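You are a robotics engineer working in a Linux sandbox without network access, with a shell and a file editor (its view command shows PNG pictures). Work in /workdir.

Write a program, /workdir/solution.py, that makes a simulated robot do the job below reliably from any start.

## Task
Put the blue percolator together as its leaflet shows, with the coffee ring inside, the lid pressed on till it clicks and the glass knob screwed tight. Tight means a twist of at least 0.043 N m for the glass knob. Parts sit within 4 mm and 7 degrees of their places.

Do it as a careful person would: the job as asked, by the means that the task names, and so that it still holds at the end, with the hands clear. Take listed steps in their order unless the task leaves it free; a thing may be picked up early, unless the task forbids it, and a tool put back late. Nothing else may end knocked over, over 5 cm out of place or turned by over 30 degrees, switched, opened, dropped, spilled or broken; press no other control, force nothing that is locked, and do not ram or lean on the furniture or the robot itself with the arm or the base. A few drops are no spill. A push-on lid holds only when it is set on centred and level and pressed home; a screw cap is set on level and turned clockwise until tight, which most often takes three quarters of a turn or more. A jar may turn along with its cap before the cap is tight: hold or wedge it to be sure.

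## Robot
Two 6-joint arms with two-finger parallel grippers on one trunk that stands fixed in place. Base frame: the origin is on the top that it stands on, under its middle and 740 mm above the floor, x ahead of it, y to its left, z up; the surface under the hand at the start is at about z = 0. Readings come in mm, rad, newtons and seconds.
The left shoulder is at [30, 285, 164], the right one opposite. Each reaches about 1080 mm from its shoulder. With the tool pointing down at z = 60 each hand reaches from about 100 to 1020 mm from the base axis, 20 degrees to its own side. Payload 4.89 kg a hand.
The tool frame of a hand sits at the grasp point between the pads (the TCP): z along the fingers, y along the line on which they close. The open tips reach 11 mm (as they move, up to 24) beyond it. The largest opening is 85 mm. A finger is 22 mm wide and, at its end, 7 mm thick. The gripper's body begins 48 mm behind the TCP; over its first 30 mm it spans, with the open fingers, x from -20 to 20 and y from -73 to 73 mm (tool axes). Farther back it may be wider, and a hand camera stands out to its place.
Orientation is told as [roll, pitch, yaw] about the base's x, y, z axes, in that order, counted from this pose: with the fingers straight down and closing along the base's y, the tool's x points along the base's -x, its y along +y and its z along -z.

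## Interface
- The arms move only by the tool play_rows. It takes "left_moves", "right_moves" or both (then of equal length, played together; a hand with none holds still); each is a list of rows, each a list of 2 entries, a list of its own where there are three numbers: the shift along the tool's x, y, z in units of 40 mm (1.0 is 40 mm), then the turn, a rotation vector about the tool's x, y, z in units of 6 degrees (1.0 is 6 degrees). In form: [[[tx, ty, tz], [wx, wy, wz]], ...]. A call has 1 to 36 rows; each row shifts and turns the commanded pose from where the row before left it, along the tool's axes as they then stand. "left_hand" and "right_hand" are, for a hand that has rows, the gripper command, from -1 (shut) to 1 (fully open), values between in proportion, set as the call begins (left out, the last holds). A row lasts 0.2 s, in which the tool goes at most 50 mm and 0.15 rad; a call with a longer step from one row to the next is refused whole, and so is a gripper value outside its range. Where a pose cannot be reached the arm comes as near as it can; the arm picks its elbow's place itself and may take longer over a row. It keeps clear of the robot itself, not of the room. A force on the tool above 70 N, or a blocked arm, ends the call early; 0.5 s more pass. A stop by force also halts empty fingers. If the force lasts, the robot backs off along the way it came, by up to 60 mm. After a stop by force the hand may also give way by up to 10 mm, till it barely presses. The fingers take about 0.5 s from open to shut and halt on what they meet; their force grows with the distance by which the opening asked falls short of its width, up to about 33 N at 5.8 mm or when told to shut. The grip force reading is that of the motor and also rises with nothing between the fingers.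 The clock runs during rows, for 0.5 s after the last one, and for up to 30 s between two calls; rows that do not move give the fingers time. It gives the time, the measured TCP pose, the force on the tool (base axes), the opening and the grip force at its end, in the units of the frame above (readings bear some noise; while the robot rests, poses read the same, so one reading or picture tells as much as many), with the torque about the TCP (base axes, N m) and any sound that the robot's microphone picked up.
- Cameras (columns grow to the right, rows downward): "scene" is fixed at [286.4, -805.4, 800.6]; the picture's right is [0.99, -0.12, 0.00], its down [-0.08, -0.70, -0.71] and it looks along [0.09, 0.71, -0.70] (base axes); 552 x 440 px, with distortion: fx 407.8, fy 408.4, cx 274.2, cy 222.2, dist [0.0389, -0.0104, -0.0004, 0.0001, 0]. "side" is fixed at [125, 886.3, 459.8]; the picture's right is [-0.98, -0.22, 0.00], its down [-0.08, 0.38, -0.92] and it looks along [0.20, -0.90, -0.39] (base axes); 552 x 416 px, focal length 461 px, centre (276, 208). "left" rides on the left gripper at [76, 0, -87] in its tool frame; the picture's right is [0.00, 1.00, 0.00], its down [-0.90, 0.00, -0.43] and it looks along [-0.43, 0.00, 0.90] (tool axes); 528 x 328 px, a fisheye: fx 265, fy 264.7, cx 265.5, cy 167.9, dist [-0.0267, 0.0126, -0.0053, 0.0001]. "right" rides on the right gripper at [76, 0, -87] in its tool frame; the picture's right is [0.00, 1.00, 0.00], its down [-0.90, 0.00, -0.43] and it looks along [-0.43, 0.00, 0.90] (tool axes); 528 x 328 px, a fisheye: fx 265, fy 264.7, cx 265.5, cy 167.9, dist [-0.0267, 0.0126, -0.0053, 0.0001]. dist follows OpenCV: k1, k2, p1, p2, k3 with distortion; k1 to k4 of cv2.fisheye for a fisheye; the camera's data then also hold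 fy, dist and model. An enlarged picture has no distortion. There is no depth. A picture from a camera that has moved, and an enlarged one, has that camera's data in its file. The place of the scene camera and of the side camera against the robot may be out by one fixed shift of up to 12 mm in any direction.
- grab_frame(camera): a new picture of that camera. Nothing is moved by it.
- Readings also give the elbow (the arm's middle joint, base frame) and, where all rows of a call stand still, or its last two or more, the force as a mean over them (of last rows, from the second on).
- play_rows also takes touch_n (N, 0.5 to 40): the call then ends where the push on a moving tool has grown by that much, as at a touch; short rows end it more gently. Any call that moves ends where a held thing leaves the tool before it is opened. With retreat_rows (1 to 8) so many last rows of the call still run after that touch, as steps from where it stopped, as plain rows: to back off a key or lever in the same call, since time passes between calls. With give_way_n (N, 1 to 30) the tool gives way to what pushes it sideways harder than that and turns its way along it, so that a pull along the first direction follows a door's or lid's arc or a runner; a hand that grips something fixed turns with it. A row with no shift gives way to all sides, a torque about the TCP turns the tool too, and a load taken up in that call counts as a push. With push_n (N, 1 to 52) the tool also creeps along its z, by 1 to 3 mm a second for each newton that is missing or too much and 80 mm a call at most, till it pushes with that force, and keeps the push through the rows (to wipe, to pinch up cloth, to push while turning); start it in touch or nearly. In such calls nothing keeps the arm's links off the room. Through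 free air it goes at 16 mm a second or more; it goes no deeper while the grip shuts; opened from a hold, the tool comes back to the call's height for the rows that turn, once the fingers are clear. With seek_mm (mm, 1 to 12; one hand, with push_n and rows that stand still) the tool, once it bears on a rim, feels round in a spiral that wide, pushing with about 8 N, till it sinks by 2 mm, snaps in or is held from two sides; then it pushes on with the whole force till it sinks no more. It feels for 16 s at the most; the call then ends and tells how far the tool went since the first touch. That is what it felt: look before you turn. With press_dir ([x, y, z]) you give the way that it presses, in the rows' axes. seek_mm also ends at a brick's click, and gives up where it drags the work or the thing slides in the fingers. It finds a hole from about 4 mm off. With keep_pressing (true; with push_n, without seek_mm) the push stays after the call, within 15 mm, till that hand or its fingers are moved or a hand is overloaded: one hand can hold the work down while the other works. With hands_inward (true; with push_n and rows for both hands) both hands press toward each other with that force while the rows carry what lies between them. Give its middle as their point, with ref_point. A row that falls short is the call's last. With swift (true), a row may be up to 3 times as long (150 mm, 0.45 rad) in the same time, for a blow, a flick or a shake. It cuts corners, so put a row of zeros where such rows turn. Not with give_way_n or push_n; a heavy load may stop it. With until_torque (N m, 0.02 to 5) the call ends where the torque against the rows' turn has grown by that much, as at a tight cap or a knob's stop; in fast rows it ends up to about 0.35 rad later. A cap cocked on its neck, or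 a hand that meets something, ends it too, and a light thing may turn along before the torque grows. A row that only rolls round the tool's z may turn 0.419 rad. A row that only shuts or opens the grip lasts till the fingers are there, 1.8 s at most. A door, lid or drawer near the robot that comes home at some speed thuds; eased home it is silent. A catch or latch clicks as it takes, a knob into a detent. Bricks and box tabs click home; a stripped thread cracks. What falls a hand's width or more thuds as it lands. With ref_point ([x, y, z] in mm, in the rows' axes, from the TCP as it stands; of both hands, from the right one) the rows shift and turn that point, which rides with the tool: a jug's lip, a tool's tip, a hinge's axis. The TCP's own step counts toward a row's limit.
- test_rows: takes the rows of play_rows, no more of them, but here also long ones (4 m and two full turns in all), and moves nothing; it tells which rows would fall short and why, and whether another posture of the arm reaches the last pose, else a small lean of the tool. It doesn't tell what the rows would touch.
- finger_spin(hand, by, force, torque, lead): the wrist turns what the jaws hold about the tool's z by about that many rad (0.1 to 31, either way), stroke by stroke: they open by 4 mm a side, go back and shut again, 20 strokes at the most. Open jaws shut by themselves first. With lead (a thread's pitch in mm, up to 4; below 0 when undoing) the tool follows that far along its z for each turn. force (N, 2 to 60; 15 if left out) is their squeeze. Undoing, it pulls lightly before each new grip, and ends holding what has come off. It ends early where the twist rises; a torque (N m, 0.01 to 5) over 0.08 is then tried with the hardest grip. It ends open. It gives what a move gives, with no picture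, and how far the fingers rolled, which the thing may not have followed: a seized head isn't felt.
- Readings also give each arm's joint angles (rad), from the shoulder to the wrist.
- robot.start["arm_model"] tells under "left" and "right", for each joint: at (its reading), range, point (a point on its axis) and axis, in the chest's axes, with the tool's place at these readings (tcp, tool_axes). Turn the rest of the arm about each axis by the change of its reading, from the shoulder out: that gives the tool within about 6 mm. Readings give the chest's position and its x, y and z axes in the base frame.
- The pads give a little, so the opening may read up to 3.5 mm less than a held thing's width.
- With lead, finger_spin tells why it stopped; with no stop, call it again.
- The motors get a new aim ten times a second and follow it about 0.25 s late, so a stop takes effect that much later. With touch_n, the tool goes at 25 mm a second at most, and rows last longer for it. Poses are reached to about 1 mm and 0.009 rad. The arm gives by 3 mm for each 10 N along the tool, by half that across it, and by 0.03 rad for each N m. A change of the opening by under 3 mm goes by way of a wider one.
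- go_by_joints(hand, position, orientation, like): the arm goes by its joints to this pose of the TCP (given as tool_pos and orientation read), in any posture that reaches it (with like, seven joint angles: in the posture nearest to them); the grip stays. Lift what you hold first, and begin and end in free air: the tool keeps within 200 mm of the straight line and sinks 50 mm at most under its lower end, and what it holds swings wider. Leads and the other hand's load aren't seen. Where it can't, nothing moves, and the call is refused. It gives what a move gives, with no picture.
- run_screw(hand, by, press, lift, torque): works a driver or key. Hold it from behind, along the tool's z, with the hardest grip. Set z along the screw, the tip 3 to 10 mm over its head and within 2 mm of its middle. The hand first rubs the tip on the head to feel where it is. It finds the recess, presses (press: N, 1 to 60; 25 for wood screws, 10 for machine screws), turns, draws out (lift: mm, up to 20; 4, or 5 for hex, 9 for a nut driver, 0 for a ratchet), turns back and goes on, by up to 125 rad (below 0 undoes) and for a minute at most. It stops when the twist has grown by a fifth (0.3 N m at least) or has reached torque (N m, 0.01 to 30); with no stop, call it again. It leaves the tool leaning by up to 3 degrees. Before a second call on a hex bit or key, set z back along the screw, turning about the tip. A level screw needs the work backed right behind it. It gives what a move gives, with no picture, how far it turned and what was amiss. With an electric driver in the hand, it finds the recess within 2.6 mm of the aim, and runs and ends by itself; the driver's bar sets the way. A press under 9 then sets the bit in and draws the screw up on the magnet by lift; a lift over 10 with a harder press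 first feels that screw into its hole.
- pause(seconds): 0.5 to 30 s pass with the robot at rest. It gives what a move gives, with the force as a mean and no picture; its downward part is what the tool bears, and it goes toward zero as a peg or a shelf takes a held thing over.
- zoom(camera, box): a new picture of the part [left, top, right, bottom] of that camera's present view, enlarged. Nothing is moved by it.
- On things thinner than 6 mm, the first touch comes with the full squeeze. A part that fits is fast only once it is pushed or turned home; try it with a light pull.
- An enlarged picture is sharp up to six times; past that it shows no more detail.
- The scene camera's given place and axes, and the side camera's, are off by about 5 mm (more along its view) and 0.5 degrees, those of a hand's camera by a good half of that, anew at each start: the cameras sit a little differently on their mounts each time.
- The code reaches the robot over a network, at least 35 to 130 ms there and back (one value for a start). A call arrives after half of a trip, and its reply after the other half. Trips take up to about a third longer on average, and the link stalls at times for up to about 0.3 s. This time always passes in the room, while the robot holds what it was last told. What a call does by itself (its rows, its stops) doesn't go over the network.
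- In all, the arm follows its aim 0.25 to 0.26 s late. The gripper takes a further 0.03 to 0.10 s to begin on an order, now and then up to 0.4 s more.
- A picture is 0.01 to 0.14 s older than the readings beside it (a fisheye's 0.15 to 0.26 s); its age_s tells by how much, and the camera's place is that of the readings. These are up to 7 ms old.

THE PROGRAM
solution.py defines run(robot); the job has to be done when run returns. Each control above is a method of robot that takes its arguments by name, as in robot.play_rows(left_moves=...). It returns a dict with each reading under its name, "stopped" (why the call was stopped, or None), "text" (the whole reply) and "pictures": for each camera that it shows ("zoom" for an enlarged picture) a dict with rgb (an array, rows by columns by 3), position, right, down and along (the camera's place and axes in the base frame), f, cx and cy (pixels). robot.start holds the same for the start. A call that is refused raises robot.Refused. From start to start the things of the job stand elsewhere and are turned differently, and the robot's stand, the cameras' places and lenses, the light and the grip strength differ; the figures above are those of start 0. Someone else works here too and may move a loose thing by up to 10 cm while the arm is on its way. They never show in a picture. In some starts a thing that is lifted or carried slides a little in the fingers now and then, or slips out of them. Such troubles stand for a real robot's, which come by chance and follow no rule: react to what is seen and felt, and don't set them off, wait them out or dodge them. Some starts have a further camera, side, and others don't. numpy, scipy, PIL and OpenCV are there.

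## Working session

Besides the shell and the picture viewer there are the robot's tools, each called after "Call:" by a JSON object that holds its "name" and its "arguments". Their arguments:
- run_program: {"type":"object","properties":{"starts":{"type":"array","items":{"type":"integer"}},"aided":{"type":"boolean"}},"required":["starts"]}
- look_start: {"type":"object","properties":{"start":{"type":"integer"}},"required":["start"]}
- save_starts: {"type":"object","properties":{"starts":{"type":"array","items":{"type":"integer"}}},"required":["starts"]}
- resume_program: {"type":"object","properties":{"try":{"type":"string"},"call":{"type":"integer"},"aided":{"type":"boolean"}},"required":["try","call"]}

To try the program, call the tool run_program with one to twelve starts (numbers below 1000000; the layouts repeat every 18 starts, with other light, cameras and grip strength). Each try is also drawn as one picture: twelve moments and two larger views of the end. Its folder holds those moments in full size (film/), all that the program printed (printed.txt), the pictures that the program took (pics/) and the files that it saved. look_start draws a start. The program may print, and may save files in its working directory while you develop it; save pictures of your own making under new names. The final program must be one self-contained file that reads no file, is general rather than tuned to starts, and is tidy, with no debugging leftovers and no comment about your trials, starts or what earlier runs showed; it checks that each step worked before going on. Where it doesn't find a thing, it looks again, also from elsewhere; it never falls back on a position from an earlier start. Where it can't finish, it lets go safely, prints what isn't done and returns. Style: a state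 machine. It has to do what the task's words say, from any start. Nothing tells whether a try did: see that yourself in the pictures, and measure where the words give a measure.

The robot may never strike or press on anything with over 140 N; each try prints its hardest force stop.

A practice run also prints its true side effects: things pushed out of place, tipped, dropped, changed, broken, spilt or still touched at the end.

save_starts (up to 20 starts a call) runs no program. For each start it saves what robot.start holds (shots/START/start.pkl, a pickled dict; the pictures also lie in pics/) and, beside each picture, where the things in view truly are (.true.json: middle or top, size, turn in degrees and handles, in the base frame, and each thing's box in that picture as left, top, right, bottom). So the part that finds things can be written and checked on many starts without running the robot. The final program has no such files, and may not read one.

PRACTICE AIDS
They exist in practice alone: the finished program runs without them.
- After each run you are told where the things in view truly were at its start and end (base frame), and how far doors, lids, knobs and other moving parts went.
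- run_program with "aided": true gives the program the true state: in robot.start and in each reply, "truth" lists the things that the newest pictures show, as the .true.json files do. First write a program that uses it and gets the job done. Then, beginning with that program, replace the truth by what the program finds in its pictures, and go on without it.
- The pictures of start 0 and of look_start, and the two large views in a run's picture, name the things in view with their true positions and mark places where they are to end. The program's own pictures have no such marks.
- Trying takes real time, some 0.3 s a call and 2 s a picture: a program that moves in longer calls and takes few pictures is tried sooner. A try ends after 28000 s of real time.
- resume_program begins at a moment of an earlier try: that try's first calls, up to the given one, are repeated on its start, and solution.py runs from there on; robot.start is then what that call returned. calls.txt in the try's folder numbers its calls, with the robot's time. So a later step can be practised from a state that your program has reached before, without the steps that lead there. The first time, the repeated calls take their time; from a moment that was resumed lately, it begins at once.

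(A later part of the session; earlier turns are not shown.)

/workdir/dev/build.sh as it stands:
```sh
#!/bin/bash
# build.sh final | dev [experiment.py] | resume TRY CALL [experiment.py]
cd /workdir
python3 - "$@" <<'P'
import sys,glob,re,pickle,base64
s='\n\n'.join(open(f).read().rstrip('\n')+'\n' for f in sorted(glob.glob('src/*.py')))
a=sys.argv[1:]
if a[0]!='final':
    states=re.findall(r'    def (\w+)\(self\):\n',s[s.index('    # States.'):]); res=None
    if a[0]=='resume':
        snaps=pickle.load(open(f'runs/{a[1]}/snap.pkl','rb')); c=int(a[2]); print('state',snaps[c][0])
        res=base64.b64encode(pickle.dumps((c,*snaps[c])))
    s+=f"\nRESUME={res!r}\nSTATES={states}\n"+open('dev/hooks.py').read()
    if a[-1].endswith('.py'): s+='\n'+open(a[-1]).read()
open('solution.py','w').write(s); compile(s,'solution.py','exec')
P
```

Call:
{"name": "run_program", "arguments": {"starts": [124,125,126,127,128,129,130,131,132,133,134,135]}}

```text
start 124: the program ran to its end; ended at 623 s after 381 calls; force stops 0; side effects: none; picture: runs/056_start124/film.png
truly, at the start (base frame, mm): enamel percolator pot middle [168.0, 20.0, 73.0], turned 179.0 degrees; pump stem middle [432.0, -15.0, 80.0], turned 17.0 degrees; basket spring middle [256.0, 343.0, 8.0], turned -116.0 degrees; coffee basket middle [468.0, 266.0, 23.0], turned 71.0 degrees; coffee filter ring middle [321.0, -29.0, 13.0], turned -17.0 degrees; spreader plate middle [261.0, -447.0, 9.0], turned 101.0 degrees; percolator lid middle [404.0, -210.0, 18.0], turned -96.0 degrees; glass knob middle [196.0, -214.0, 18.0], turned 165.0 degrees; percolator leaflet middle [599.0, -25.0, 133.0], turned -90.0 degrees
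truly, at the end (base frame, mm): enamel percolator pot middle [166.0, 19.0, 73.0], turned 179.0 degrees; pump stem middle [179.0, 18.0, 84.0], turned 7.0 degrees; coffee basket middle [178.0, 18.0, 107.0], turned 29.0 degrees; coffee filter ring middle [178.0, 16.0, 101.0], turned 17.0 degrees; spreader plate middle [178.0, 19.0, 139.0], turned -144.0 degrees; percolator lid middle [180.0, 20.0, 155.0], turned -51.0 degrees; glass knob middle [180.0, 20.0, 184.0], turned 179.0 degrees; short log middle [258.0, -850.0, 10.0], turned -91.0 degrees; short log middle [202.0, -850.0, 10.0], turned -89.0 degrees; long log middle [258.0, -1000.0, 10.0], turned -91.0 degrees
spreader plate, insert: it stopped 18 mm from its seat
spreader plate, insert: it stopped 19 mm from its seat

start 125: the program ran to its end; ended at 515 s after 331 calls; force stops 0; side effects: none; picture: runs/056_start125/film.png
truly, at the start (base frame, mm): enamel percolator pot middle [281.0, 29.0, 73.0], turned 84.0 degrees; pump stem middle [122.0, 61.0, 80.0], turned -63.0 degrees; basket spring middle [248.0, 207.0, 8.0], turned -19.0 degrees; coffee basket middle [229.0, 365.0, 23.0], turned -71.0 degrees; coffee filter ring middle [342.0, 186.0, 13.0], turned 88.0 degrees; spreader plate middle [159.0, -265.0, 9.0], turned 65.0 degrees; percolator lid middle [326.0, -240.0, 18.0], turned 67.0 degrees; glass knob middle [157.0, -58.0, 18.0], turned -152.0 degrees; percolator leaflet middle [579.0, 88.0, 133.0], turned -92.0 degrees
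truly, at the end (base frame, mm): enamel percolator pot middle [283.0, 26.0, 73.0], turned 84.0 degrees; pump stem middle [282.0, 12.0, 84.0], turned -49.0 degrees; basket spring middle [282.0, 13.0, 77.0], turned -38.0 degrees; coffee basket middle [282.0, 12.0, 107.0], turned -130.0 degrees; coffee filter ring middle [283.0, 11.0, 101.0], turned 42.0 degrees; spreader plate middle [282.0, 12.0, 139.0], turned 96.0 degrees; percolator lid middle [282.0, 12.0, 155.0], turned 111.0 degrees; glass knob middle [282.0, 12.0, 184.0], turned -152.0 degrees; percolator leaflet middle [579.0, 88.0, 133.0], turned -92.0 degrees; burner cap middle [390.0, 810.0, 8.0], turned -90.0 degrees; red knob middle [305.0, 810.0, 14.0], turned -40.0 degrees; small grate middle [390.0, 940.0, 21.0], turned -88.0 degrees; red knob middle [220.0, 810.0, 14.0], turned -155.0 degrees; small grate middle [220.0, 940.0, 21.0], turned -92.0 degrees

start 126: the program ran to its end; ended at 587 s after 366 calls; force stops 0; side effects: none; picture: runs/056_start126/film.png
truly, at the start (base frame, mm): enamel percolator pot middle [411.0, -202.0, 73.0], turned -178.0 degrees; pump stem middle [212.0, 64.0, 80.0], turned 154.0 degrees; basket spring middle [320.0, 429.0, 8.0], turned 142.0 degrees; coffee basket middle [353.0, -59.0, 23.0], turned -22.0 degrees; coffee filter ring middle [403.0, 212.0, 13.0], turned -110.0 degrees; spreader plate middle [216.0, -85.0, 9.0], turned 114.0 degrees; percolator lid middle [353.0, -435.0, 18.0], turned -64.0 degrees; glass knob middle [117.0, -252.0, 18.0], turned -83.0 degrees; percolator leaflet middle [633.0, 45.0, 133.0], turned -92.0 degrees
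truly, at the end (base frame, mm): enamel percolator pot middle [409.0, -198.0, 73.0], turned 178.0 degrees; pump stem middle [423.0, -198.0, 84.0], turned -167.0 degrees; basket spring middle [423.0, -197.0, 77.0], turned 137.0 degrees; coffee basket middle [422.0, -198.0, 107.0], turned 19.0 degrees; coffee filter ring middle [423.0, -197.0, 101.0], turned -86.0 degrees; spreader plate middle [422.0, -198.0, 139.0], turned 170.0 degrees; percolator lid middle [422.0, -198.0, 155.0], turned -24.0 degrees; glass knob middle [422.0, -198.0, 184.0], turned -101.0 degrees; short log middle [308.0, -850.0, 10.0], turned -91.0 degrees; percolator leaflet middle [633.0, 45.0, 133.0], turned -92.0 degrees; short log middle [252.0, -850.0, 10.0], turned -89.0 degrees; short log middle [196.0, -850.0, 10.0], turned -92.0 degrees; long log middle [308.0, -1000.0, 10.0], turned -91.0 degrees; long log middle [252.0, -1000.0, 10.0], turned -89.0 degrees; short log middle [140.0, -850.0, 10.0], turned -88.0 degrees
glass knob, approach: the arm fell short

start 127: the program ran to its end; ended at 617 s after 386 calls; force stops 0; side effects: none; picture: runs/056_start127/film.png
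truly, at the start (base frame, mm): enamel percolator pot middle [376.0, 129.0, 73.0], turned 113.0 degrees; pump stem middle [250.0, 395.0, 80.0], turned -64.0 degrees; basket spring middle [188.0, 131.0, 8.0], turned 122.0 degrees; coffee basket middle [493.0, 464.0, 23.0], turned 51.0 degrees; coffee filter ring middle [147.0, 244.0, 13.0], turned 51.0 degrees; spreader plate middle [143.0, -244.0, 9.0], turned -98.0 degrees; percolator lid middle [414.0, -300.0, 18.0], turned -23.0 degrees; glass knob middle [325.0, -66.0, 18.0], turned 165.0 degrees; percolator leaflet middle [640.0, 120.0, 133.0], turned -93.0 degrees
truly, at the end (base frame, mm): enamel percolator pot middle [377.0, 127.0, 73.0], turned 109.0 degrees; pump stem middle [380.0, 114.0, 84.0], turned -125.0 degrees; coffee basket middle [381.0, 114.0, 107.0], turned 3.0 degrees; coffee filter ring middle [378.0, 113.0, 101.0], turned 51.0 degrees; spreader plate middle [380.0, 114.0, 139.0], turned -56.0 degrees; percolator lid middle [381.0, 114.0, 155.0], turned 20.0 degrees; glass knob middle [381.0, 114.0, 184.0], turned 177.0 degrees; percolator leaflet middle [640.0, 120.0, 133.0], turned -93.0 degrees; red knob middle [355.0, 860.0, 14.0], turned -40.0 degrees; red knob middle [270.0, 860.0, 14.0], turned -155.0 degrees; burner cap middle [440.0, 860.0, 8.0], turned -90.0 degrees; small grate middle [440.0, 990.0, 21.0], turned -88.0 degrees; small grate middle [270.0, 990.0, 21.0], turned -92.0 degrees
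spreader plate, insert: it stopped 29 mm from its seat
lid, grasp: it slipped out of the fingers

start 128: the program ran to its end; ended at 554 s after 363 calls; force stops 0; side effects: none; picture: runs/056_start128/film.png
truly, at the start (base frame, mm): enamel percolator pot middle [271.0, -50.0, 73.0], turned 162.0 degrees; pump stem middle [247.0, 361.0, 80.0], turned -48.0 degrees; basket spring middle [201.0, 181.0, 8.0], turned -125.0 degrees; coffee basket middle [387.0, 326.0, 23.0], turned 77.0 degrees; coffee filter ring middle [382.0, 151.0, 13.0], turned 12.0 degrees; spreader plate middle [228.0, -311.0, 9.0], turned 111.0 degrees; percolator lid middle [323.0, -491.0, 18.0], turned 167.0 degrees; glass knob middle [431.0, -86.0, 18.0], turned -20.0 degrees; percolator leaflet middle [630.0, 30.0, 133.0], turned -94.0 degrees
truly, at the end (base frame, mm): enamel percolator pot middle [270.0, -54.0, 73.0], turned 156.0 degrees; pump stem middle [283.0, -61.0, 84.0], turned -113.0 degrees; basket spring middle [282.0, -62.0, 77.0], turned -134.0 degrees; coffee basket middle [283.0, -62.0, 107.0], turned 11.0 degrees; coffee filter ring middle [284.0, -63.0, 101.0], turned -38.0 degrees; spreader plate middle [282.0, -62.0, 139.0], turned 152.0 degrees; percolator lid middle [283.0, -60.0, 155.0], turned -109.0 degrees; glass knob middle [283.0, -60.0, 184.0], turned -9.0 degrees; small grate middle [440.0, 890.0, 21.0], turned -88.0 degrees; small grate middle [270.0, 890.0, 21.0], turned -92.0 degrees; red knob middle [355.0, 760.0, 14.0], turned -40.0 degrees; red knob middle [270.0, 760.0, 14.0], turned -155.0 degrees; burner cap middle [440.0, 760.0, 8.0], turned -90.0 degrees; percolator leaflet middle [630.0, 30.0, 133.0], turned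 -94.0 degrees
pump stem, approach: it isn't where it was

start 129: the program ran to its end; ended at 524 s after 345 calls; force stops 0; side effects: none; picture: runs/056_start129/film.png
truly, at the start (base frame, mm): enamel percolator pot middle [257.0, -40.0, 73.0], turned -88.0 degrees; pump stem middle [474.0, 356.0, 80.0], turned -22.0 degrees; basket spring middle [244.0, 89.0, 8.0], turned -62.0 degrees; coffee basket middle [422.0, 170.0, 23.0], turned -31.0 degrees; coffee filter ring middle [72.0, 216.0, 13.0], turned 100.0 degrees; spreader plate middle [410.0, -277.0, 9.0], turned -107.0 degrees; percolator lid middle [194.0, -249.0, 18.0], turned -90.0 degrees; glass knob middle [360.0, -134.0, 18.0], turned -79.0 degrees; percolator leaflet middle [640.0, -18.0, 133.0], turned -89.0 degrees
truly, at the end (base frame, mm): enamel percolator pot middle [259.0, -43.0, 73.0], turned -91.0 degrees; pump stem middle [260.0, -29.0, 84.0], turned -82.0 degrees; basket spring middle [259.0, -30.0, 77.0], turned -106.0 degrees; coffee basket middle [259.0, -30.0, 107.0], turned -70.0 degrees; coffee filter ring middle [259.0, -31.0, 101.0], turned 66.0 degrees; spreader plate middle [260.0, -30.0, 139.0], turned -68.0 degrees; percolator lid middle [260.0, -29.0, 155.0], turned -62.0 degrees; glass knob middle [260.0, -29.0, 184.0], turned -66.0 degrees; small grate middle [440.0, 890.0, 21.0], turned -88.0 degrees; small grate middle [270.0, 890.0, 21.0], turned -92.0 degrees; red knob middle [355.0, 760.0, 14.0], turned -40.0 degrees; burner cap middle [440.0, 760.0, 8.0], turned -90.0 degrees; red knob middle [270.0, 760.0, 14.0], turned -155.0 degrees; percolator leaflet middle [640.0, -18.0, 133.0], turned -89.0 degrees

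start 130: the program ran to its end; ended at 546 s after 346 calls; force stops 0; side effects: none; picture: runs/056_start130/film.png
truly, at the start (base frame, mm): enamel percolator pot middle [169.0, -66.0, 73.0], turned -13.0 degrees; pump stem middle [224.0, 128.0, 80.0], turned -48.0 degrees; basket spring middle [394.0, 253.0, 8.0], turned -121.0 degrees; coffee basket middle [252.0, 303.0, 23.0], turned 28.0 degrees; coffee filter ring middle [343.0, 79.0, 13.0], turned -128.0 degrees; spreader plate middle [199.0, -273.0, 9.0], turned -6.0 degrees; percolator lid middle [336.0, -298.0, 18.0], turned -79.0 degrees; glass knob middle [320.0, -107.0, 18.0], turned 57.0 degrees; percolator leaflet middle [599.0, -25.0, 133.0], turned -90.0 degrees
truly, at the end (base frame, mm): enamel percolator pot middle [170.0, -63.0, 73.0], turned -21.0 degrees; pump stem middle [157.0, -59.0, 84.0], turned -87.0 degrees; basket spring middle [156.0, -59.0, 77.0], turned -166.0 degrees; coffee basket middle [156.0, -60.0, 107.0], turned -59.0 degrees; coffee filter ring middle [156.0, -61.0, 101.0], turned -175.0 degrees; spreader plate middle [156.0, -60.0, 139.0], turned 29.0 degrees; percolator lid middle [157.0, -58.0, 155.0], turned -27.0 degrees; glass knob middle [157.0, -58.0, 184.0], turned 80.0 degrees; small grate middle [390.0, 890.0, 21.0], turned -88.0 degrees; burner cap middle [390.0, 760.0, 8.0], turned -90.0 degrees; red knob middle [305.0, 760.0, 14.0], turned -40.0 degrees; small grate middle [220.0, 890.0, 21.0], turned -92.0 degrees; red knob middle [220.0, 760.0, 14.0], turned -155.0 degrees

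start 131: the program ran to its end; ended at 502 s after 341 calls; force stops 0; side effects: none; picture: runs/056_start131/film.png
truly, at the start (base frame, mm): enamel percolator pot middle [300.0, -12.0, 73.0], turned -94.0 degrees; pump stem middle [131.0, 80.0, 80.0], turned 89.0 degrees; basket spring middle [159.0, -14.0, 8.0], turned 40.0 degrees; coffee basket middle [422.0, 218.0, 23.0], turned -43.0 degrees; coffee filter ring middle [231.0, 250.0, 13.0], turned -44.0 degrees; spreader plate middle [435.0, 0.0, 9.0], turned 97.0 degrees; percolator lid middle [340.0, -202.0, 18.0], turned 114.0 degrees; glass knob middle [158.0, -145.0, 18.0], turned -158.0 degrees; percolator leaflet middle [599.0, 25.0, 133.0], turned -90.0 degrees
truly, at the end (base frame, mm): enamel percolator pot middle [300.0, -10.0, 73.0], turned -96.0 degrees; pump stem middle [303.0, 3.0, 84.0], turned 102.0 degrees; basket spring middle [303.0, 3.0, 77.0], turned 44.0 degrees; coffee basket middle [303.0, 4.0, 107.0], turned -73.0 degrees; coffee filter ring middle [303.0, 3.0, 101.0], turned -91.0 degrees; spreader plate middle [302.0, 4.0, 139.0], turned 79.0 degrees; percolator lid middle [301.0, 3.0, 155.0], turned 128.0 degrees; glass knob middle [301.0, 3.0, 184.0], turned -130.0 degrees; percolator leaflet middle [599.0, 25.0, 133.0], turned -90.0 degrees; short log middle [258.0, -800.0, 10.0], turned -91.0 degrees; short log middle [202.0, -800.0, 10.0], turned -89.0 degrees; long log middle [258.0, -950.0, 10.0], turned -91.0 degrees; long log middle [202.0, -950.0, 10.0], turned -89.0 degrees; short log middle [146.0, -800.0, 10.0], turned -92.0 degrees
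spreader plate, approach: it isn't where it was

start 132: the program ran to its end; ended at 430 s after 255 calls; force stops 0; side effects: none; picture: runs/056_start132/film.png
truly, at the start (base frame, mm): enamel percolator pot middle [200.0, -130.0, 73.0], turned 6.0 degrees; pump stem middle [323.0, 170.0, 80.0], turned -87.0 degrees; basket spring middle [195.0, 199.0, 8.0], turned 25.0 degrees; coffee basket middle [450.0, 130.0, 23.0], turned -162.0 degrees; coffee filter ring middle [356.0, 279.0, 13.0], turned -170.0 degrees; spreader plate middle [179.0, 98.0, 9.0], turned 65.0 degrees; percolator lid middle [455.0, -248.0, 18.0], turned -53.0 degrees; glass knob middle [325.0, 38.0, 18.0], turned -65.0 degrees; percolator leaflet middle [649.0, 75.0, 133.0], turned -90.0 degrees
truly, at the end (base frame, mm): enamel percolator pot middle [200.0, -130.0, 73.0], turned 6.0 degrees; pump stem middle [187.0, -132.0, 84.0], turned -133.0 degrees; coffee basket middle [187.0, -133.0, 108.0], turned 152.0 degrees; coffee filter ring middle [291.0, -115.0, 13.0], turned 112.0 degrees; spreader plate middle [179.0, 98.0, 9.0], turned 65.0 degrees; percolator lid middle [455.0, -248.0, 18.0], turned -53.0 degrees; glass knob middle [325.0, 38.0, 18.0], turned -65.0 degrees; short log middle [308.0, -750.0, 10.0], turned -91.0 degrees; long log middle [308.0, -900.0, 10.0], turned -91.0 degrees; short log middle [252.0, -750.0, 10.0], turned -89.0 degrees; long log middle [252.0, -900.0, 10.0], turned -89.0 degrees; short log middle [196.0, -750.0, 10.0], turned -92.0 degrees; percolator leaflet middle [649.0, 75.0, 133.0], turned -90.0 degrees; long log middle [196.0, -900.0, 10.0], turned -92.0 degrees
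coffee ring, carry: it slipped out of the fingers
Not done: coffee ring, spreader plate, lid, glass knob. The coffee ring: it isn't to be found where a hand can take it.

start 133: the program ran to its end; ended at 608 s after 390 calls; force stops 0; side effects: none; picture: runs/056_start133/film.png
truly, at the start (base frame, mm): enamel percolator pot middle [306.0, -114.0, 73.0], turned -9.0 degrees; pump stem middle [104.0, 106.0, 80.0], turned -99.0 degrees; basket spring middle [312.0, 0.0, 8.0], turned 58.0 degrees; coffee basket middle [93.0, 248.0, 23.0], turned -105.0 degrees; coffee filter ring middle [279.0, 83.0, 13.0], turned 138.0 degrees; spreader plate middle [-22.0, -243.0, 9.0], turned -54.0 degrees; percolator lid middle [218.0, -448.0, 18.0], turned -63.0 degrees; glass knob middle [200.0, -289.0, 18.0], turned -99.0 degrees; percolator leaflet middle [534.0, -101.0, 133.0], turned -87.0 degrees
truly, at the end (base frame, mm): enamel percolator pot middle [306.0, -117.0, 73.0], turned -11.0 degrees; pump stem middle [292.0, -114.0, 84.0], turned -83.0 degrees; basket spring middle [292.0, -115.0, 77.0], turned 43.0 degrees; coffee basket middle [292.0, -115.0, 107.0], turned -153.0 degrees; coffee filter ring middle [292.0, -115.0, 101.0], turned 103.0 degrees; spreader plate middle [292.0, -115.0, 139.0], turned -31.0 degrees; percolator lid middle [292.0, -114.0, 155.0], turned 4.0 degrees; glass knob middle [292.0, -114.0, 184.0], turned -76.0 degrees; percolator leaflet middle [534.0, -101.0, 133.0], turned -87.0 degrees; small grate middle [340.0, 890.0, 21.0], turned -88.0 degrees; burner cap middle [340.0, 760.0, 8.0], turned -90.0 degrees; red knob middle [255.0, 760.0, 14.0], turned -40.0 degrees; small grate middle [170.0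, 890.0, 21.0], turned -92.0 degrees; red knob middle [170.0, 760.0, 14.0], turned -155.0 degrees
coffee ring, grasp: it slipped out of the fingers

start 134: the program ran to its end; ended at 563 s after 353 calls; force stops 0; side effects: none; picture: runs/056_start134/film.png
truly, at the start (base frame, mm): enamel percolator pot middle [262.0, 26.0, 73.0], turned -85.0 degrees; pump stem middle [95.0, 177.0, 80.0], turned 66.0 degrees; basket spring middle [424.0, 221.0, 8.0], turned -157.0 degrees; coffee basket middle [410.0, 123.0, 23.0], turned 90.0 degrees; coffee filter ring middle [266.0, 299.0, 13.0], turned 114.0 degrees; spreader plate middle [263.0, -298.0, 9.0], turned 114.0 degrees; percolator lid middle [425.0, -341.0, 18.0], turned -51.0 degrees; glass knob middle [335.0, -475.0, 18.0], turned -164.0 degrees; percolator leaflet middle [648.0, -11.0, 133.0], turned -90.0 degrees
truly, at the end (base frame, mm): enamel percolator pot middle [256.0, 28.0, 73.0], turned -89.0 degrees; pump stem middle [255.0, 42.0, 84.0], turned 62.0 degrees; basket spring middle [256.0, 43.0, 77.0], turned 154.0 degrees; coffee basket middle [255.0, 43.0, 107.0], turned 70.0 degrees; coffee filter ring middle [255.0, 43.0, 101.0], turned 47.0 degrees; spreader plate middle [255.0, 42.0, 139.0], turned 170.0 degrees; percolator lid middle [256.0, 42.0, 155.0], turned 4.0 degrees; glass knob middle [256.0, 42.0, 184.0], turned -79.0 degrees; small grate middle [440.0, 890.0, 21.0], turned -88.0 degrees; small grate middle [270.0, 890.0, 21.0], turned -92.0 degrees; red knob middle [355.0, 760.0, 14.0], turned -40.0 degrees; burner cap middle [440.0, 760.0, 8.0], turned -90.0 degrees; red knob middle [270.0, 760.0, 14.0], turned -155.0 degrees
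spring, align: it sits askew in the fingers

start 135: the program ran to its end; ended at 553 s after 370 calls; force stops 0; side effects: none; picture: runs/056_start135/film.png
truly, at the start (base frame, mm): enamel percolator pot middle [252.0, -135.0, 73.0], turned 170.0 degrees; pump stem middle [269.0, 63.0, 80.0], turned 34.0 degrees; basket spring middle [188.0, 276.0, 8.0], turned 97.0 degrees; coffee basket middle [420.0, 53.0, 23.0], turned -90.0 degrees; coffee filter ring middle [346.0, 221.0, 13.0], turned -165.0 degrees; spreader plate middle [32.0, -169.0, 9.0], turned 68.0 degrees; percolator lid middle [331.0, -297.0, 18.0], turned -166.0 degrees; glass knob middle [194.0, -428.0, 18.0], turned 7.0 degrees; percolator leaflet middle [584.0, -97.0, 133.0], turned -92.0 degrees
truly, at the end (base frame, mm): enamel percolator pot middle [261.0, -135.0, 73.0], turned 167.0 degrees; pump stem middle [275.0, -138.0, 84.0], turned 26.0 degrees; basket spring middle [275.0, -138.0, 77.0], turned 113.0 degrees; coffee basket middle [275.0, -137.0, 107.0], turned -129.0 degrees; coffee filter ring middle [275.0, -137.0, 101.0], turned 147.0 degrees; spreader plate middle [275.0, -138.0, 139.0], turned 94.0 degrees; percolator lid middle [275.0, -139.0, 155.0], turned -140.0 degrees; glass knob middle [275.0, -139.0, 184.0], turned 64.0 degrees; percolator leaflet middle [584.0, -97.0, 133.0], turned -92.0 degrees; small grate middle [220.0, 840.0, 21.0], turned -92.0 degrees; red knob middle [305.0, 710.0, 14.0], turned -40.0 degrees; red knob middle [220.0, 710.0, 14.0], turned -155.0 degrees
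pump stem, approach: it isn't where it was
```

View /workdir/runs/056_start132/film.png

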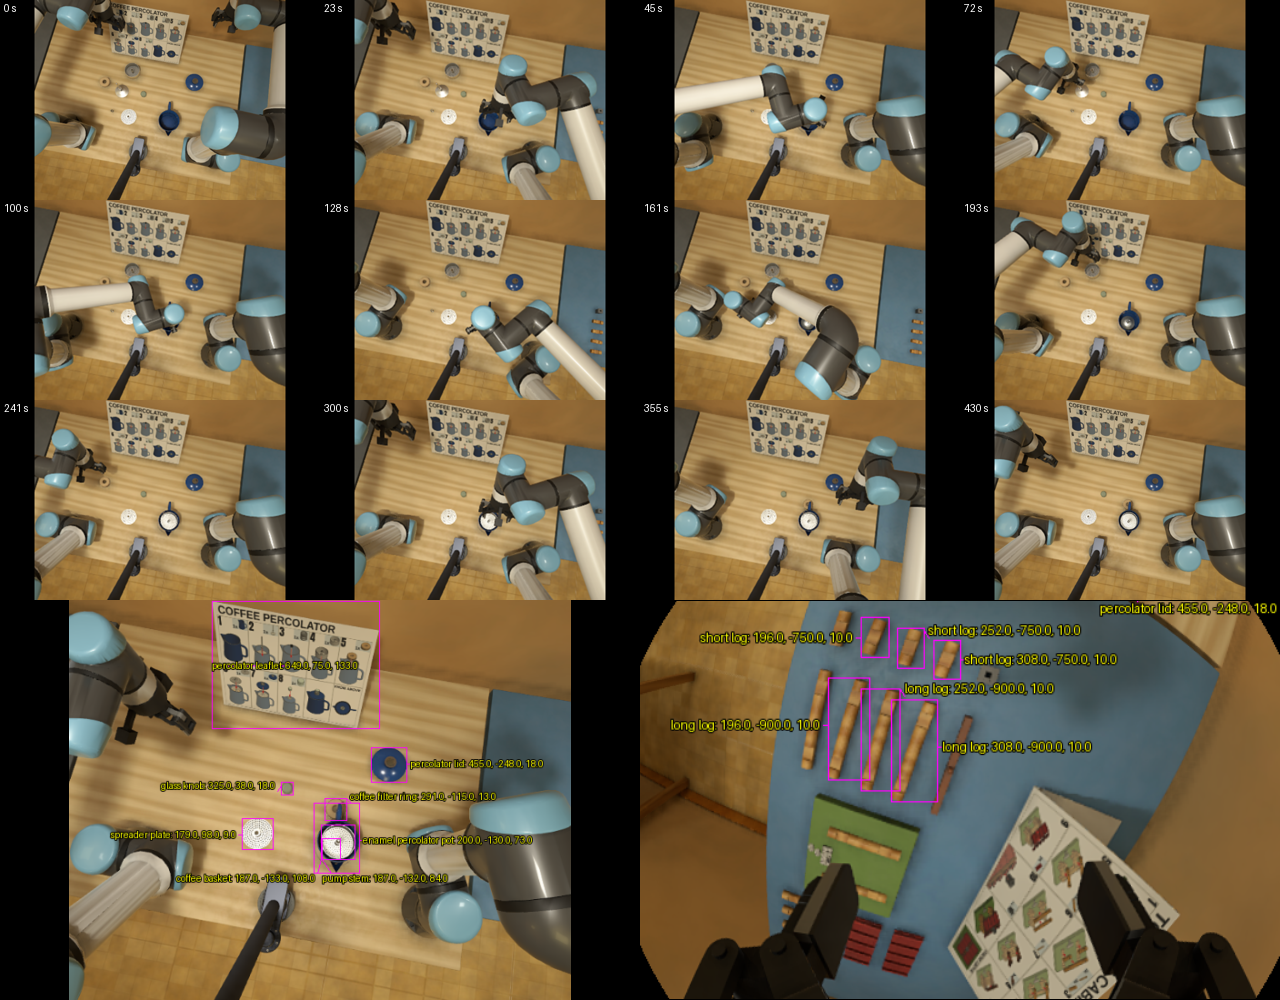

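```bash
cd /workdir; ls runs/056_start132 runs/056_start132/pics | head -150 | tr '\n' ' '; echo; sed -n 125,260p runs/056_start132/calls.txt | cut -c1-120
```

```text
runs/056_start132: calls.txt film film.png pics printed.txt solution.py  runs/056_start132/pics: 000_left.json 000_left.png 000_right.json 000_right.png 000_scene.json 000_scene.png 000_side.json 000_side.png 006_left.json 006_left.png 009_left.json 009_left.png 013_left.json 013_left.png 019_right.json 019_right.png 022_right.json 022_right.png 026_right.json 026_right.png 034_zoom.json 034_zoom.png 037_zoom.json 037_zoom.png 041_zoom.json 041_zoom.png 044_zoom.json 044_zoom.png 048_zoom.json 048_zoom.png 051_zoom.json 051_zoom.png 052_zoom.json 052_zoom.png 056_zoom.json 056_zoom.png 059_zoom.json 059_zoom.png 071_zoom.json 071_zoom.png 073_zoom.json 073_zoom.png 074_zoom.json 074_zoom.png 085_zoom.json 085_zoom.png 093_zoom.json 093_zoom.png 096_zoom.json 096_zoom.png 100_zoom.json 100_zoom.png 103_zoom.json 103_zoom.png 106_zoom.json 106_zoom.png 110_zoom.json 110_zoom.png 111_zoom.json 111_zoom.png 114_zoom.json 114_zoom.png 120_zoom.json 120_zoom.png 131_zoom.json 131_zoom.png 133_zoom.json 133_zoom.png 134_zoom.json 134_zoom.png 142_zoom.json 142_zoom.png 148_zoom.json 148_zoom.png 151_zoom.json 151_zoom.png 165_zoom.json 165_zoom.png 167_zoom.json 167_zoom.png 168_zoom.json 168_zoom.png 178_zoom.json 178_zoom.png 181_zoom.json 181_zoom.png 185_zoom.json 185_zoom.png 202_left.json 202_left.png 205_left.json 205_left.png 208_left.json 208_left.png 214_right.json 214_right.png 217_right.json 217_right.png 220_right.json 220_right.png 226_zoom.json 226_zoom.png 230_zoom.json 230_zoom.png 233_left.json 233_left.png 236_left.json 236_left.png 239_left.json 239_left.png 243_left.json 243_left.png 248_right.json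 248_right.png 251_right.json 251_right.png 254_right.json 254_right.png 258_right.json 258_right.png 264_zoom.json 264_zoom.png 267_left.json 267_left.png 270_left.json 270_left.png 273_left.json 273_left.png 279_right.json 279_right.png 282_right.json 282_right.png 285_right.json 285_right.png 291_zoom.json 291_zoom.png 
125 202.1 s play_rows
126 202.2 s zoom
127 203.1 s play_rows
128 203.8 s play_rows
129 204.6 s play_rows
130 206.5 s play_rows
131 207.3 s play_rows
132 208.0 s play_rows
133 208.8 s play_rows
134 210.3 s play_rows
135 211.7 s play_rows
136 211.9 s test_rows
137 216.9 s play_rows
138 216.9 s zoom
139 219.4 s play_rows
140 219.4 s zoom
141 219.7 s zoom
142 220.9 s play_rows
143 221.7 s play_rows
144 225.2 s play_rows
145 226.0 s play_rows
146 228.7 s play_rows
147 230.3 s play_rows
148 233.0 s play_rows
149 234.8 s play_rows
150 234.8 s zoom
151 235.2 s test_rows
152 239.6 s play_rows
153 239.6 s zoom
154 241.2 s play_rows
155 248.9 s play_rows
156 248.9 s zoom
157 249.8 s play_rows
158 250.6 s play_rows
159 251.3 s play_rows
160 253.3 s play_rows
161 254.0 s play_rows
162 255.6 s play_rows
163 256.9 s play_rows
164 257.2 s test_rows
165 261.5 s play_rows
166 263.1 s play_rows
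167 263.2 s test_rows
168 267.9 s play_rows
169 268.0 s test_rows
170 272.0 s play_rows
171 272.0 s grab_frame
172 272.1 s test_rows
173 275.0 s play_rows
174 275.1 s grab_frame
175 275.2 s test_rows
176 278.1 s play_rows
177 278.1 s grab_frame
178 278.2 s test_rows
179 281.4 s play_rows
180 281.5 s test_rows
181 283.9 s play_rows
182 283.9 s grab_frame
183 284.0 s test_rows
184 286.9 s play_rows
185 287.0 s grab_frame
186 287.1 s test_rows
187 290.0 s play_rows
188 290.1 s grab_frame
189 299.8 s test_rows
190 306.1 s play_rows
191 306.2 s test_rows
192 310.1 s play_rows
193 310.2 s zoom
194 315.9 s test_rows
195 319.8 s play_rows
196 319.9 s zoom
197 322.2 s test_rows
198 325.1 s play_rows
199 325.2 s grab_frame
200 325.3 s test_rows
201 329.0 s play_rows
202 329.1 s grab_frame
203 329.2 s test_rows
204 332.1 s play_rows
205 332.1 s grab_frame
206 332.2 s test_rows
207 335.2 s play_rows
208 335.2 s grab_frame
209 335.4 s test_rows
210 340.7 s play_rows
211 340.9 s test_rows
212 344.8 s play_rows
213 344.8 s grab_frame
214 344.9 s test_rows
215 348.7 s play_rows
216 348.7 s grab_frame
217 348.8 s test_rows
218 351.8 s play_rows
219 351.9 s grab_frame
220 352.0 s test_rows
221 354.9 s play_rows
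222 355.0 s grab_frame
223 363.9 s test_rows
224 369.4 s play_rows
225 369.5 s test_rows
226 374.6 s play_rows
227 374.7 s zoom
228 376.9 s test_rows
229 379.8 s play_rows
230 379.9 s grab_frame
231 380.0 s test_rows
232 383.1 s play_rows
233 383.2 s grab_frame
234 383.2 s test_rows
235 386.0 s play_rows
236 386.0 s grab_frame
237 386.2 s test_rows
238 392.9 s play_rows
239 393.0 s test_rows
240 397.2 s play_rows
241 397.2 s grab_frame
242 397.3 s test_rows
243 400.5 s play_rows
244 400.5 s grab_frame
245 400.6 s test_rows
246 403.4 s play_rows
247 403.4 s grab_frame
248 410.4 s test_rows
249 417.1 s play_rows
250 417.3 s test_rows
251 422.4 s play_rows
252 422.5 s zoom
253 426.1 s play_rows
254 427.7 s play_rows
255 429.6 s play_rows
```

```bash
cd /workdir && cat dev/hooks.py | head -120; cat dev/snap.py; cat dev/lib.py | head -40; ls dev; dev/build.sh dev
```

```text
# ---- development hooks (never part of the final program)
import pickle, time, traceback, builtins, base64
_NAMES={'pot':'enamel percolator pot','pump stem':'pump stem','spring':'basket spring','basket':'coffee basket','coffee ring':'coffee filter ring','spreader plate':'spreader plate','lid':'percolator lid','glass knob':'glass knob'}
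_T={}; _REC=[]; _SNAP={}; _S=dict(state='',calls=0,pics=0); _LOG=[]
def log(*a): _LOG.append(' '.join(str(x) for x in a))
def print(*a): log('!!',*a); builtins.print(f"#{_S['calls']}",*a)
def _true(name):
    t=_T.get(_NAMES[name])
    if t is None: return None
    c=np.array(t['centre'],float)
    if name=='pot': y=np.radians(t['yaw']); c[:2]-=13.5*np.array([np.cos(y),np.sin(y)])
    c[2]=t['foot_top_z'][0]; return c
_call=Link.call
def _hook_call(self,name,**a):
    r=_call(self,name,**a); _S['calls']+=1
    if r.get('pictures'):
        for p in r['pictures'].values(): _S['pics']+=1; p['call']=_S['calls']
        if 'truth' in r:
            _S['fresh']={t['name'] for t in r['truth']}
            for t in r['truth']: _T[t['name']]=t
            ax=_true('pot')
            if ax is not None and _S['state'] in ('verify','screw','carry','finish','press'):
                o=' '.join(f"{p.name[-6:]}{np.round(_true(p.name)[:2]-ax[:2],1).tolist()}" for p in _ALL[1:] if _NAMES[p.name] in _S['fresh'] and np.linalg.norm(_true(p.name)[:2]-ax[:2])<10 and _true(p.name)[2]<p.seat+3)
                log(f"   OFF pot {ax[:2].round(1)} {_T[_NAMES['pot']]['yaw']} {o}")
    if name=='play_rows' and 'out of reach' in r['text']:
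        s='left' if 'left_moves' in a else 'right'
        log(f"   #{_S['calls']} SHORT p={np.round(r[s+'_tool_pos'],1).tolist()} w={r[s+'_gripper_width']} q={np.round(r[s+'_joint angles'],2).tolist()}",r['text'].split('as the arm can:')[-1][:100].replace('\n',' '))
    if name=='test_rows':
        if 'fall short' in r['text']: log('   test_rows:',r['text'][:120].replace('\n',' '))
    elif name!='play_rows' and r.get('heard'): log('   heard',name,r['heard'])
    elif name=='play_rows' and (r['stopped'] or r.get('heard') or 'touch_n' in a or 'push_n' in a):
        s='left' if 'left_moves' in a else 'right'
        log(f"   #{_S['calls']} p={np.round(r[s+'_tool_pos'],1).tolist()} F={r[s+'_ft_force']} Tz={r[s+'_torque'][2]} w={r[s+'_gripper_width']} {re.sub('the force on the tool changed by as much.*','TOUCH',str(r['stopped']).replace('stopped in row','row'))[:110]} {r.get('heard','')}")
    return r
Link.call=_hook_call
def _hook_match(self,view,part,place,freedom,least=CLEAR_FIT):
    if view is None: log('   no view'); return None
    others=self.in_the_way(part)
    pose,q=view.fit(part.body,place,freedom,others)
    t=_true(part.name) if _NAMES[part.name] in _S.get('fresh',()) else None
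    hand=self.held is not None and part is self.part
    tt=_T.get(_NAMES[part.name],{}).get('tilt')
    log(f"   #{_S['calls']} fit {part.name}{' in hand' if hand else ''} q={q:.2f}{'' if part.credit(pose,q)>=least else ' NO'} moved={np.round(pose[:3,3]-place[:3,3],1).tolist()} tilt={np.degrees(tilt_of(pose)):.1f}"+('' if t is None else f" err={np.round(pose[:3,3]-t,1).tolist()} true tilt {tt}"))
    _REC.append(dict(call=view.lens['call'],state=_S['state'],part=part.name,hand=hand,cam=view.pose,tool=view.tool,opening=view.opening,place=place,freedom=freedom,pose=pose,q=q,least=least,truth=t,tilt=tt,side=self.arm.side,
        thing=_T.get(_NAMES[part.name]),others=[([p.name for p in LEAFLET_ORDER if p.body is b][0],w) for b,w in others]))
    return pose if part.credit(pose,q)>=least else None
Job.match=_hook_match
_cc=camera_correction
def camera_correction(*a):
    c,m=_cc(*a); log('   correction',c[:3,3].round(2),np.degrees(turn_vector(c[:3,:3])).round(2),'misfit',round(m,3)); return c,m
def _snapshot(j):
    d={k:v for k,v in j.__dict__.items() if k not in ('link','cell','places','stack','spots','arm','setbacks','first_views')}
    arms=[{k:({kk:vv for kk,vv in v.items() if kk!='rgb'} if k=='lens' else v) for k,v in a.__dict__.items() if k!='link'} for a in j.cell.arms]
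    return pickle.dumps(dict(d=d,arms=arms,places={p.name:w for p,w in j.places.items()},stack=len(j.stack),spots={p.name:w for p,w in j.spots.items()},
        arm=j.cell.arms.index(j.arm),setbacks=[(str(s),getattr(s,'then',None)) for s in j.setbacks],edge=j.cell.far_edge,clicked=j.link.clicked,
        reading={k:v for k,v in j.link.reading.items() if k not in ('pictures','truth')}))
def _restore(robot,blob):
    z=pickle.loads(blob); by={p.name:p for p in LEAFLET_ORDER}
    j=object.__new__(Job); j.__dict__.update(z['d']); j.first_views=[]; j.link=Link(robot); j.link.clicked=z['clicked']
    j.link.reading={**z['reading'],**j.link.reading}
    arms=[]
    for d in z['arms']:
        a=object.__new__(Arm); a.__dict__.update(d); a.link=j.link; a.lens['rgb']=np.zeros((328,528,3),np.uint8); arms.append(a)
    j.cell=Cell(arms); j.cell.far_edge=z['edge']; j.places=j.cell.places; j.places.update({by[n]:w for n,w in z['places'].items()})
    j.stack=LEAFLET_ORDER[:z['stack']]; j.spots={by[n]:w for n,w in z['spots'].items()}; j.arm=arms[z['arm']]; j.setbacks=[Setback(*s) for s in z['setbacks']]
    return j
def _wrap(name):
    f=getattr(Job,name)
    def g(self):
        if _S.get('jump'): return _S.pop('jump')
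        _S['state']=name; t0=time.process_time()
        _SNAP[_S['calls']]=(name,_snapshot(self))
        log(f"#{_S['calls']} t={self.link.reading['t']:.0f} {name} {self.part.name}")
        if 'before' in globals():
            n=before(self,name)
            if n: return n
        n=f(self)
        if name=='survey':
            for p in LEAFLET_ORDER:
                if p in self.spots and (p not in self.stack or len(self.stack)==1):
                    w=self.places.get(p); t=_true(p.name)
                    log('   ',p.name,None if w is None else w[:2,3].round(),[s[:2,3].round().tolist() for s in self.spots[p]] if p is self.part else len(self.spots[p]),'' if t is None else f"true {t.round()} tilt {_T[_NAMES[p.name]]['tilt']}", (round(np.degrees(np.arctan2(w[1,0],w[0,0]))),_T.get(_NAMES['pot'],{}).get('yaw')) if p is POT and w is not None else '')
        if name=='choose' and n=='find': log(f"    {self.arm.side} lean {np.degrees(np.arcsin(self.pickup[2,0])):.0f} roll {self.arm.roll(self.pickup):.1f}")
        if name=='screw': log('    turned',round(self.turned,2))
        if time.process_time()-t0>8: log('    cpu',round(time.process_time()-t0))
        return n
    setattr(Job,name,g)
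for _n in STATES: _wrap(_n)
def run(robot):
    for t in robot.start.get('truth',[]): _T[t['name']]=t
    t0=time.time()
    try:
        if RESUME:
            _S['calls'],_S['jump'],blob=pickle.loads(base64.b64decode(RESUME)); _restore(robot,blob).run()
        else: Job(robot).run()
    except Exception: print(traceback.format_exc())
    builtins.print('sounds',' '.join(re.findall('snap|pop|thud|crack',' '.join(_LOG))),'calls',_S['calls'],'pics',_S['pics'],'real',round(time.time()-t0))
    pickle.dump(_REC,open('rec.pkl','wb')); pickle.dump(_TESTS,open('tests.pkl','wb')); pickle.dump(_SNAP,open('snap.pkl','wb')); open('log.txt','w').write('\n'.join(_LOG)+'\n')
_fit=View.fit
def _hook_any(self,part):
    fits=[]
    def f(v,body,pose,freedom,others=(),**k):
        r=_fit(v,body,pose,freedom,others,**k); fits.append((v,pose,*r)); return r
    View.fit=f
    try: place=_any(self,part)
    finally: View.fit=_fit
    t=_T.get(_NAMES[part.name],{}); best={}
    for v,p0,p,q in fits: k=round(np.degrees(tilt_of(p))); best[k]=max(best.get(k,0),round(float(q),2))
    log(f"   #{_S['calls']} any {part.name} {best} ->",None if place is None else (part.middle(place).round(1).tolist(),round(np.degrees(tilt_of(place))),round(np.degrees(yaw_of(place)))),'true',t.get('centre'),t.get('tilt'),t.get('yaw'))
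    if fits:
        v=fits[0][0]
        _REC.append(dict(call=v.lens['call'],state='any',part=part.name,hand=False,cam=v.pose,tool=v.tool,opening=v.opening,place=fits[0][1],pose=place,thing=t,side=self.arm.side,others=[([p.name for p in _ALL if p.body is b][0],w) for b,w in self.in_the_way(part)]))
    return place
_ALL=list(LEAFLET_ORDER); _any=Job.look_any_way; Job.look_any_way=_hook_any
_reaches=Arm.reaches; _TESTS=[]
def _hook_reaches(a,path,then=()):
    ok=_reaches(a,path,then); _TESTS.append((_S['calls'],_S['state'],a.side,a.opening,path[::-1][::int(np.ceil(len(path)/10))][::-1]+list(then),a.link.reading['text'])); return ok
Arm.reaches=_hook_reaches
import os,sys,re
os.chdir('/workdir')
import glob
_s='\n\n'.join(open(f).read() for f in sorted(glob.glob('src/*.py')))
STATES=[]; RESUME=None
exec(compile(_s,'all','exec')); exec(open('dev/hooks.py').read())
class _R:
    start={}
    class Refused(Exception): pass
    def test_rows(self,**k): return dict(text='ok')
def job(run,call):
    st,blob=pickle.load(open(f'runs/{run}/snap.pkl','rb'))[call]; return _restore(_R(),blob)
import sys,os,json,pickle,glob,time
import numpy as np,cv2
os.chdir('/workdir')
for f in sorted(glob.glob('src/[0-5]*.py')): exec(compile(open(f).read(),f,'exec'))
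NAMES={'pot':'enamel percolator pot','stem':'pump stem','spring':'basket spring','basket':'coffee basket','ring':'coffee filter ring','spreader':'spreader plate','lid':'percolator lid','knob':'glass knob'}
P=dict(zip(NAMES,LEAFLET_ORDER)); KEY={p:n for n,p in P.items()}; BODIES={n:p.body for n,p in P.items()}
def load(path):
    d=json.load(open(path[:-4]+'.json'))
    d={k:(np.array(v) if isinstance(v,list) else v) for k,v in d.items()}
    d['rgb']=cv2.imread(path)[:,:,::-1].copy(); return d
def true_place(T,name):
    t=T.get(NAMES[name])
    if t is None: return None
    c=np.array(t['centre'],float)
    if name=='pot': y=np.radians(t['yaw']); c[:2]-=13.5*np.array([np.cos(y),np.sin(y)])
    c[2]=t['foot_top_z'][0]; return c
def overlay(view,body,pose,scale=1,col=(0,255,0),im=None):
    if im is None: im=cv2.resize(np.ascontiguousarray(view.lens['rgb'][:,:,::-1]),None,fx=scale,fy=scale,interpolation=cv2.INTER_CUBIC)
    eye=carried(np.linalg.inv(pose),view.pose[:3,3]); p,w=body.edges(eye)
    for u,v in view.project(carried(pose,p)):
        cv2.circle(im,(int(((u+.5)*scale-.5)*16),int(((v+.5)*scale-.5)*16)),14,col,-1,cv2.LINE_AA,4)
    return im
def montage(ims,cols,out='tmp/m.png',labels=None,scale=1):
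    ims=[cv2.resize(i,None,fx=scale,fy=scale,interpolation=cv2.INTER_AREA) if scale!=1 else i for i in ims]
    h=max(i.shape[0] for i in ims); w=max(i.shape[1] for i in ims)
    M=np.zeros(((len(ims)+cols-1)//cols*h,cols*w,3),np.uint8)
    for k,i in enumerate(ims):
        r,c=divmod(k,cols); M[r*h:r*h+i.shape[0],c*w:c*w+i.shape[1]]=i
        if labels: cv2.putText(M,str(labels[k]),(c*w+3,r*h+12),0,0.42,(0,255,255),1)
    cv2.imwrite(out,M)
BYNAME={p.name:p for p in LEAFLET_ORDER}
def pictures(d):
    calls=[int(l.split()[0]) for l in open(d+'/calls.txt') if l.split()[-1] in ('zoom','grab_frame')]
    fs=sorted([f for f in glob.glob(d+'/pics/*.png') if '/000_' not in f],key=lambda f:int(os.path.basename(f).split('_')[0]))
    return dict(zip(calls,fs))
def records(pattern,part=None,state=None,hand=None):
    out=[]
    for f in sorted(glob.glob(f'runs/{pattern}/rec.pkl')):
        d=os.path.dirname(f); files=pictures(d)
        for r in pickle.load(open(f,'rb')):
arm.py
base.py
build.sh
collect.py
e1.py
e_blk.py
e_drop.py
e_lid.py
e_lid2.py
e_paths.py
e_paths2.py
e_seek.py
e_self.py
e_short.py
e_tip.py
e_wheel.py
e_wheel2.py
e_wheel3.py
e_x.py
exp_base.py
h1.py
hooks.py
lg.sh
lib.py
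mont.py
ok.py
opt.py
opt2.py
snap.py
sub.py
t1.py
t10.py
t11.py
t12.py
t13.py
t14.py
t15.py
t16.py
t17.py
t2.py
t3.py
t30.py
t31.py
t32.py
t33.py
t34.py
t35.py
t36.py
t37.py
t38.py
t39.py
t4.py
t40.py
t41.py
t42.py
t43.py
t44.py
t45.py
t46.py
t5.py
t50.py
t51.py
t52.py
t53.py
t54.py
t55.py
t56.py
t6.py
t60.py
t61.py
t62.py
t63.py
t64.py
t65.py
t66.py
t7.py
t8.py
t9.py
util.py
```

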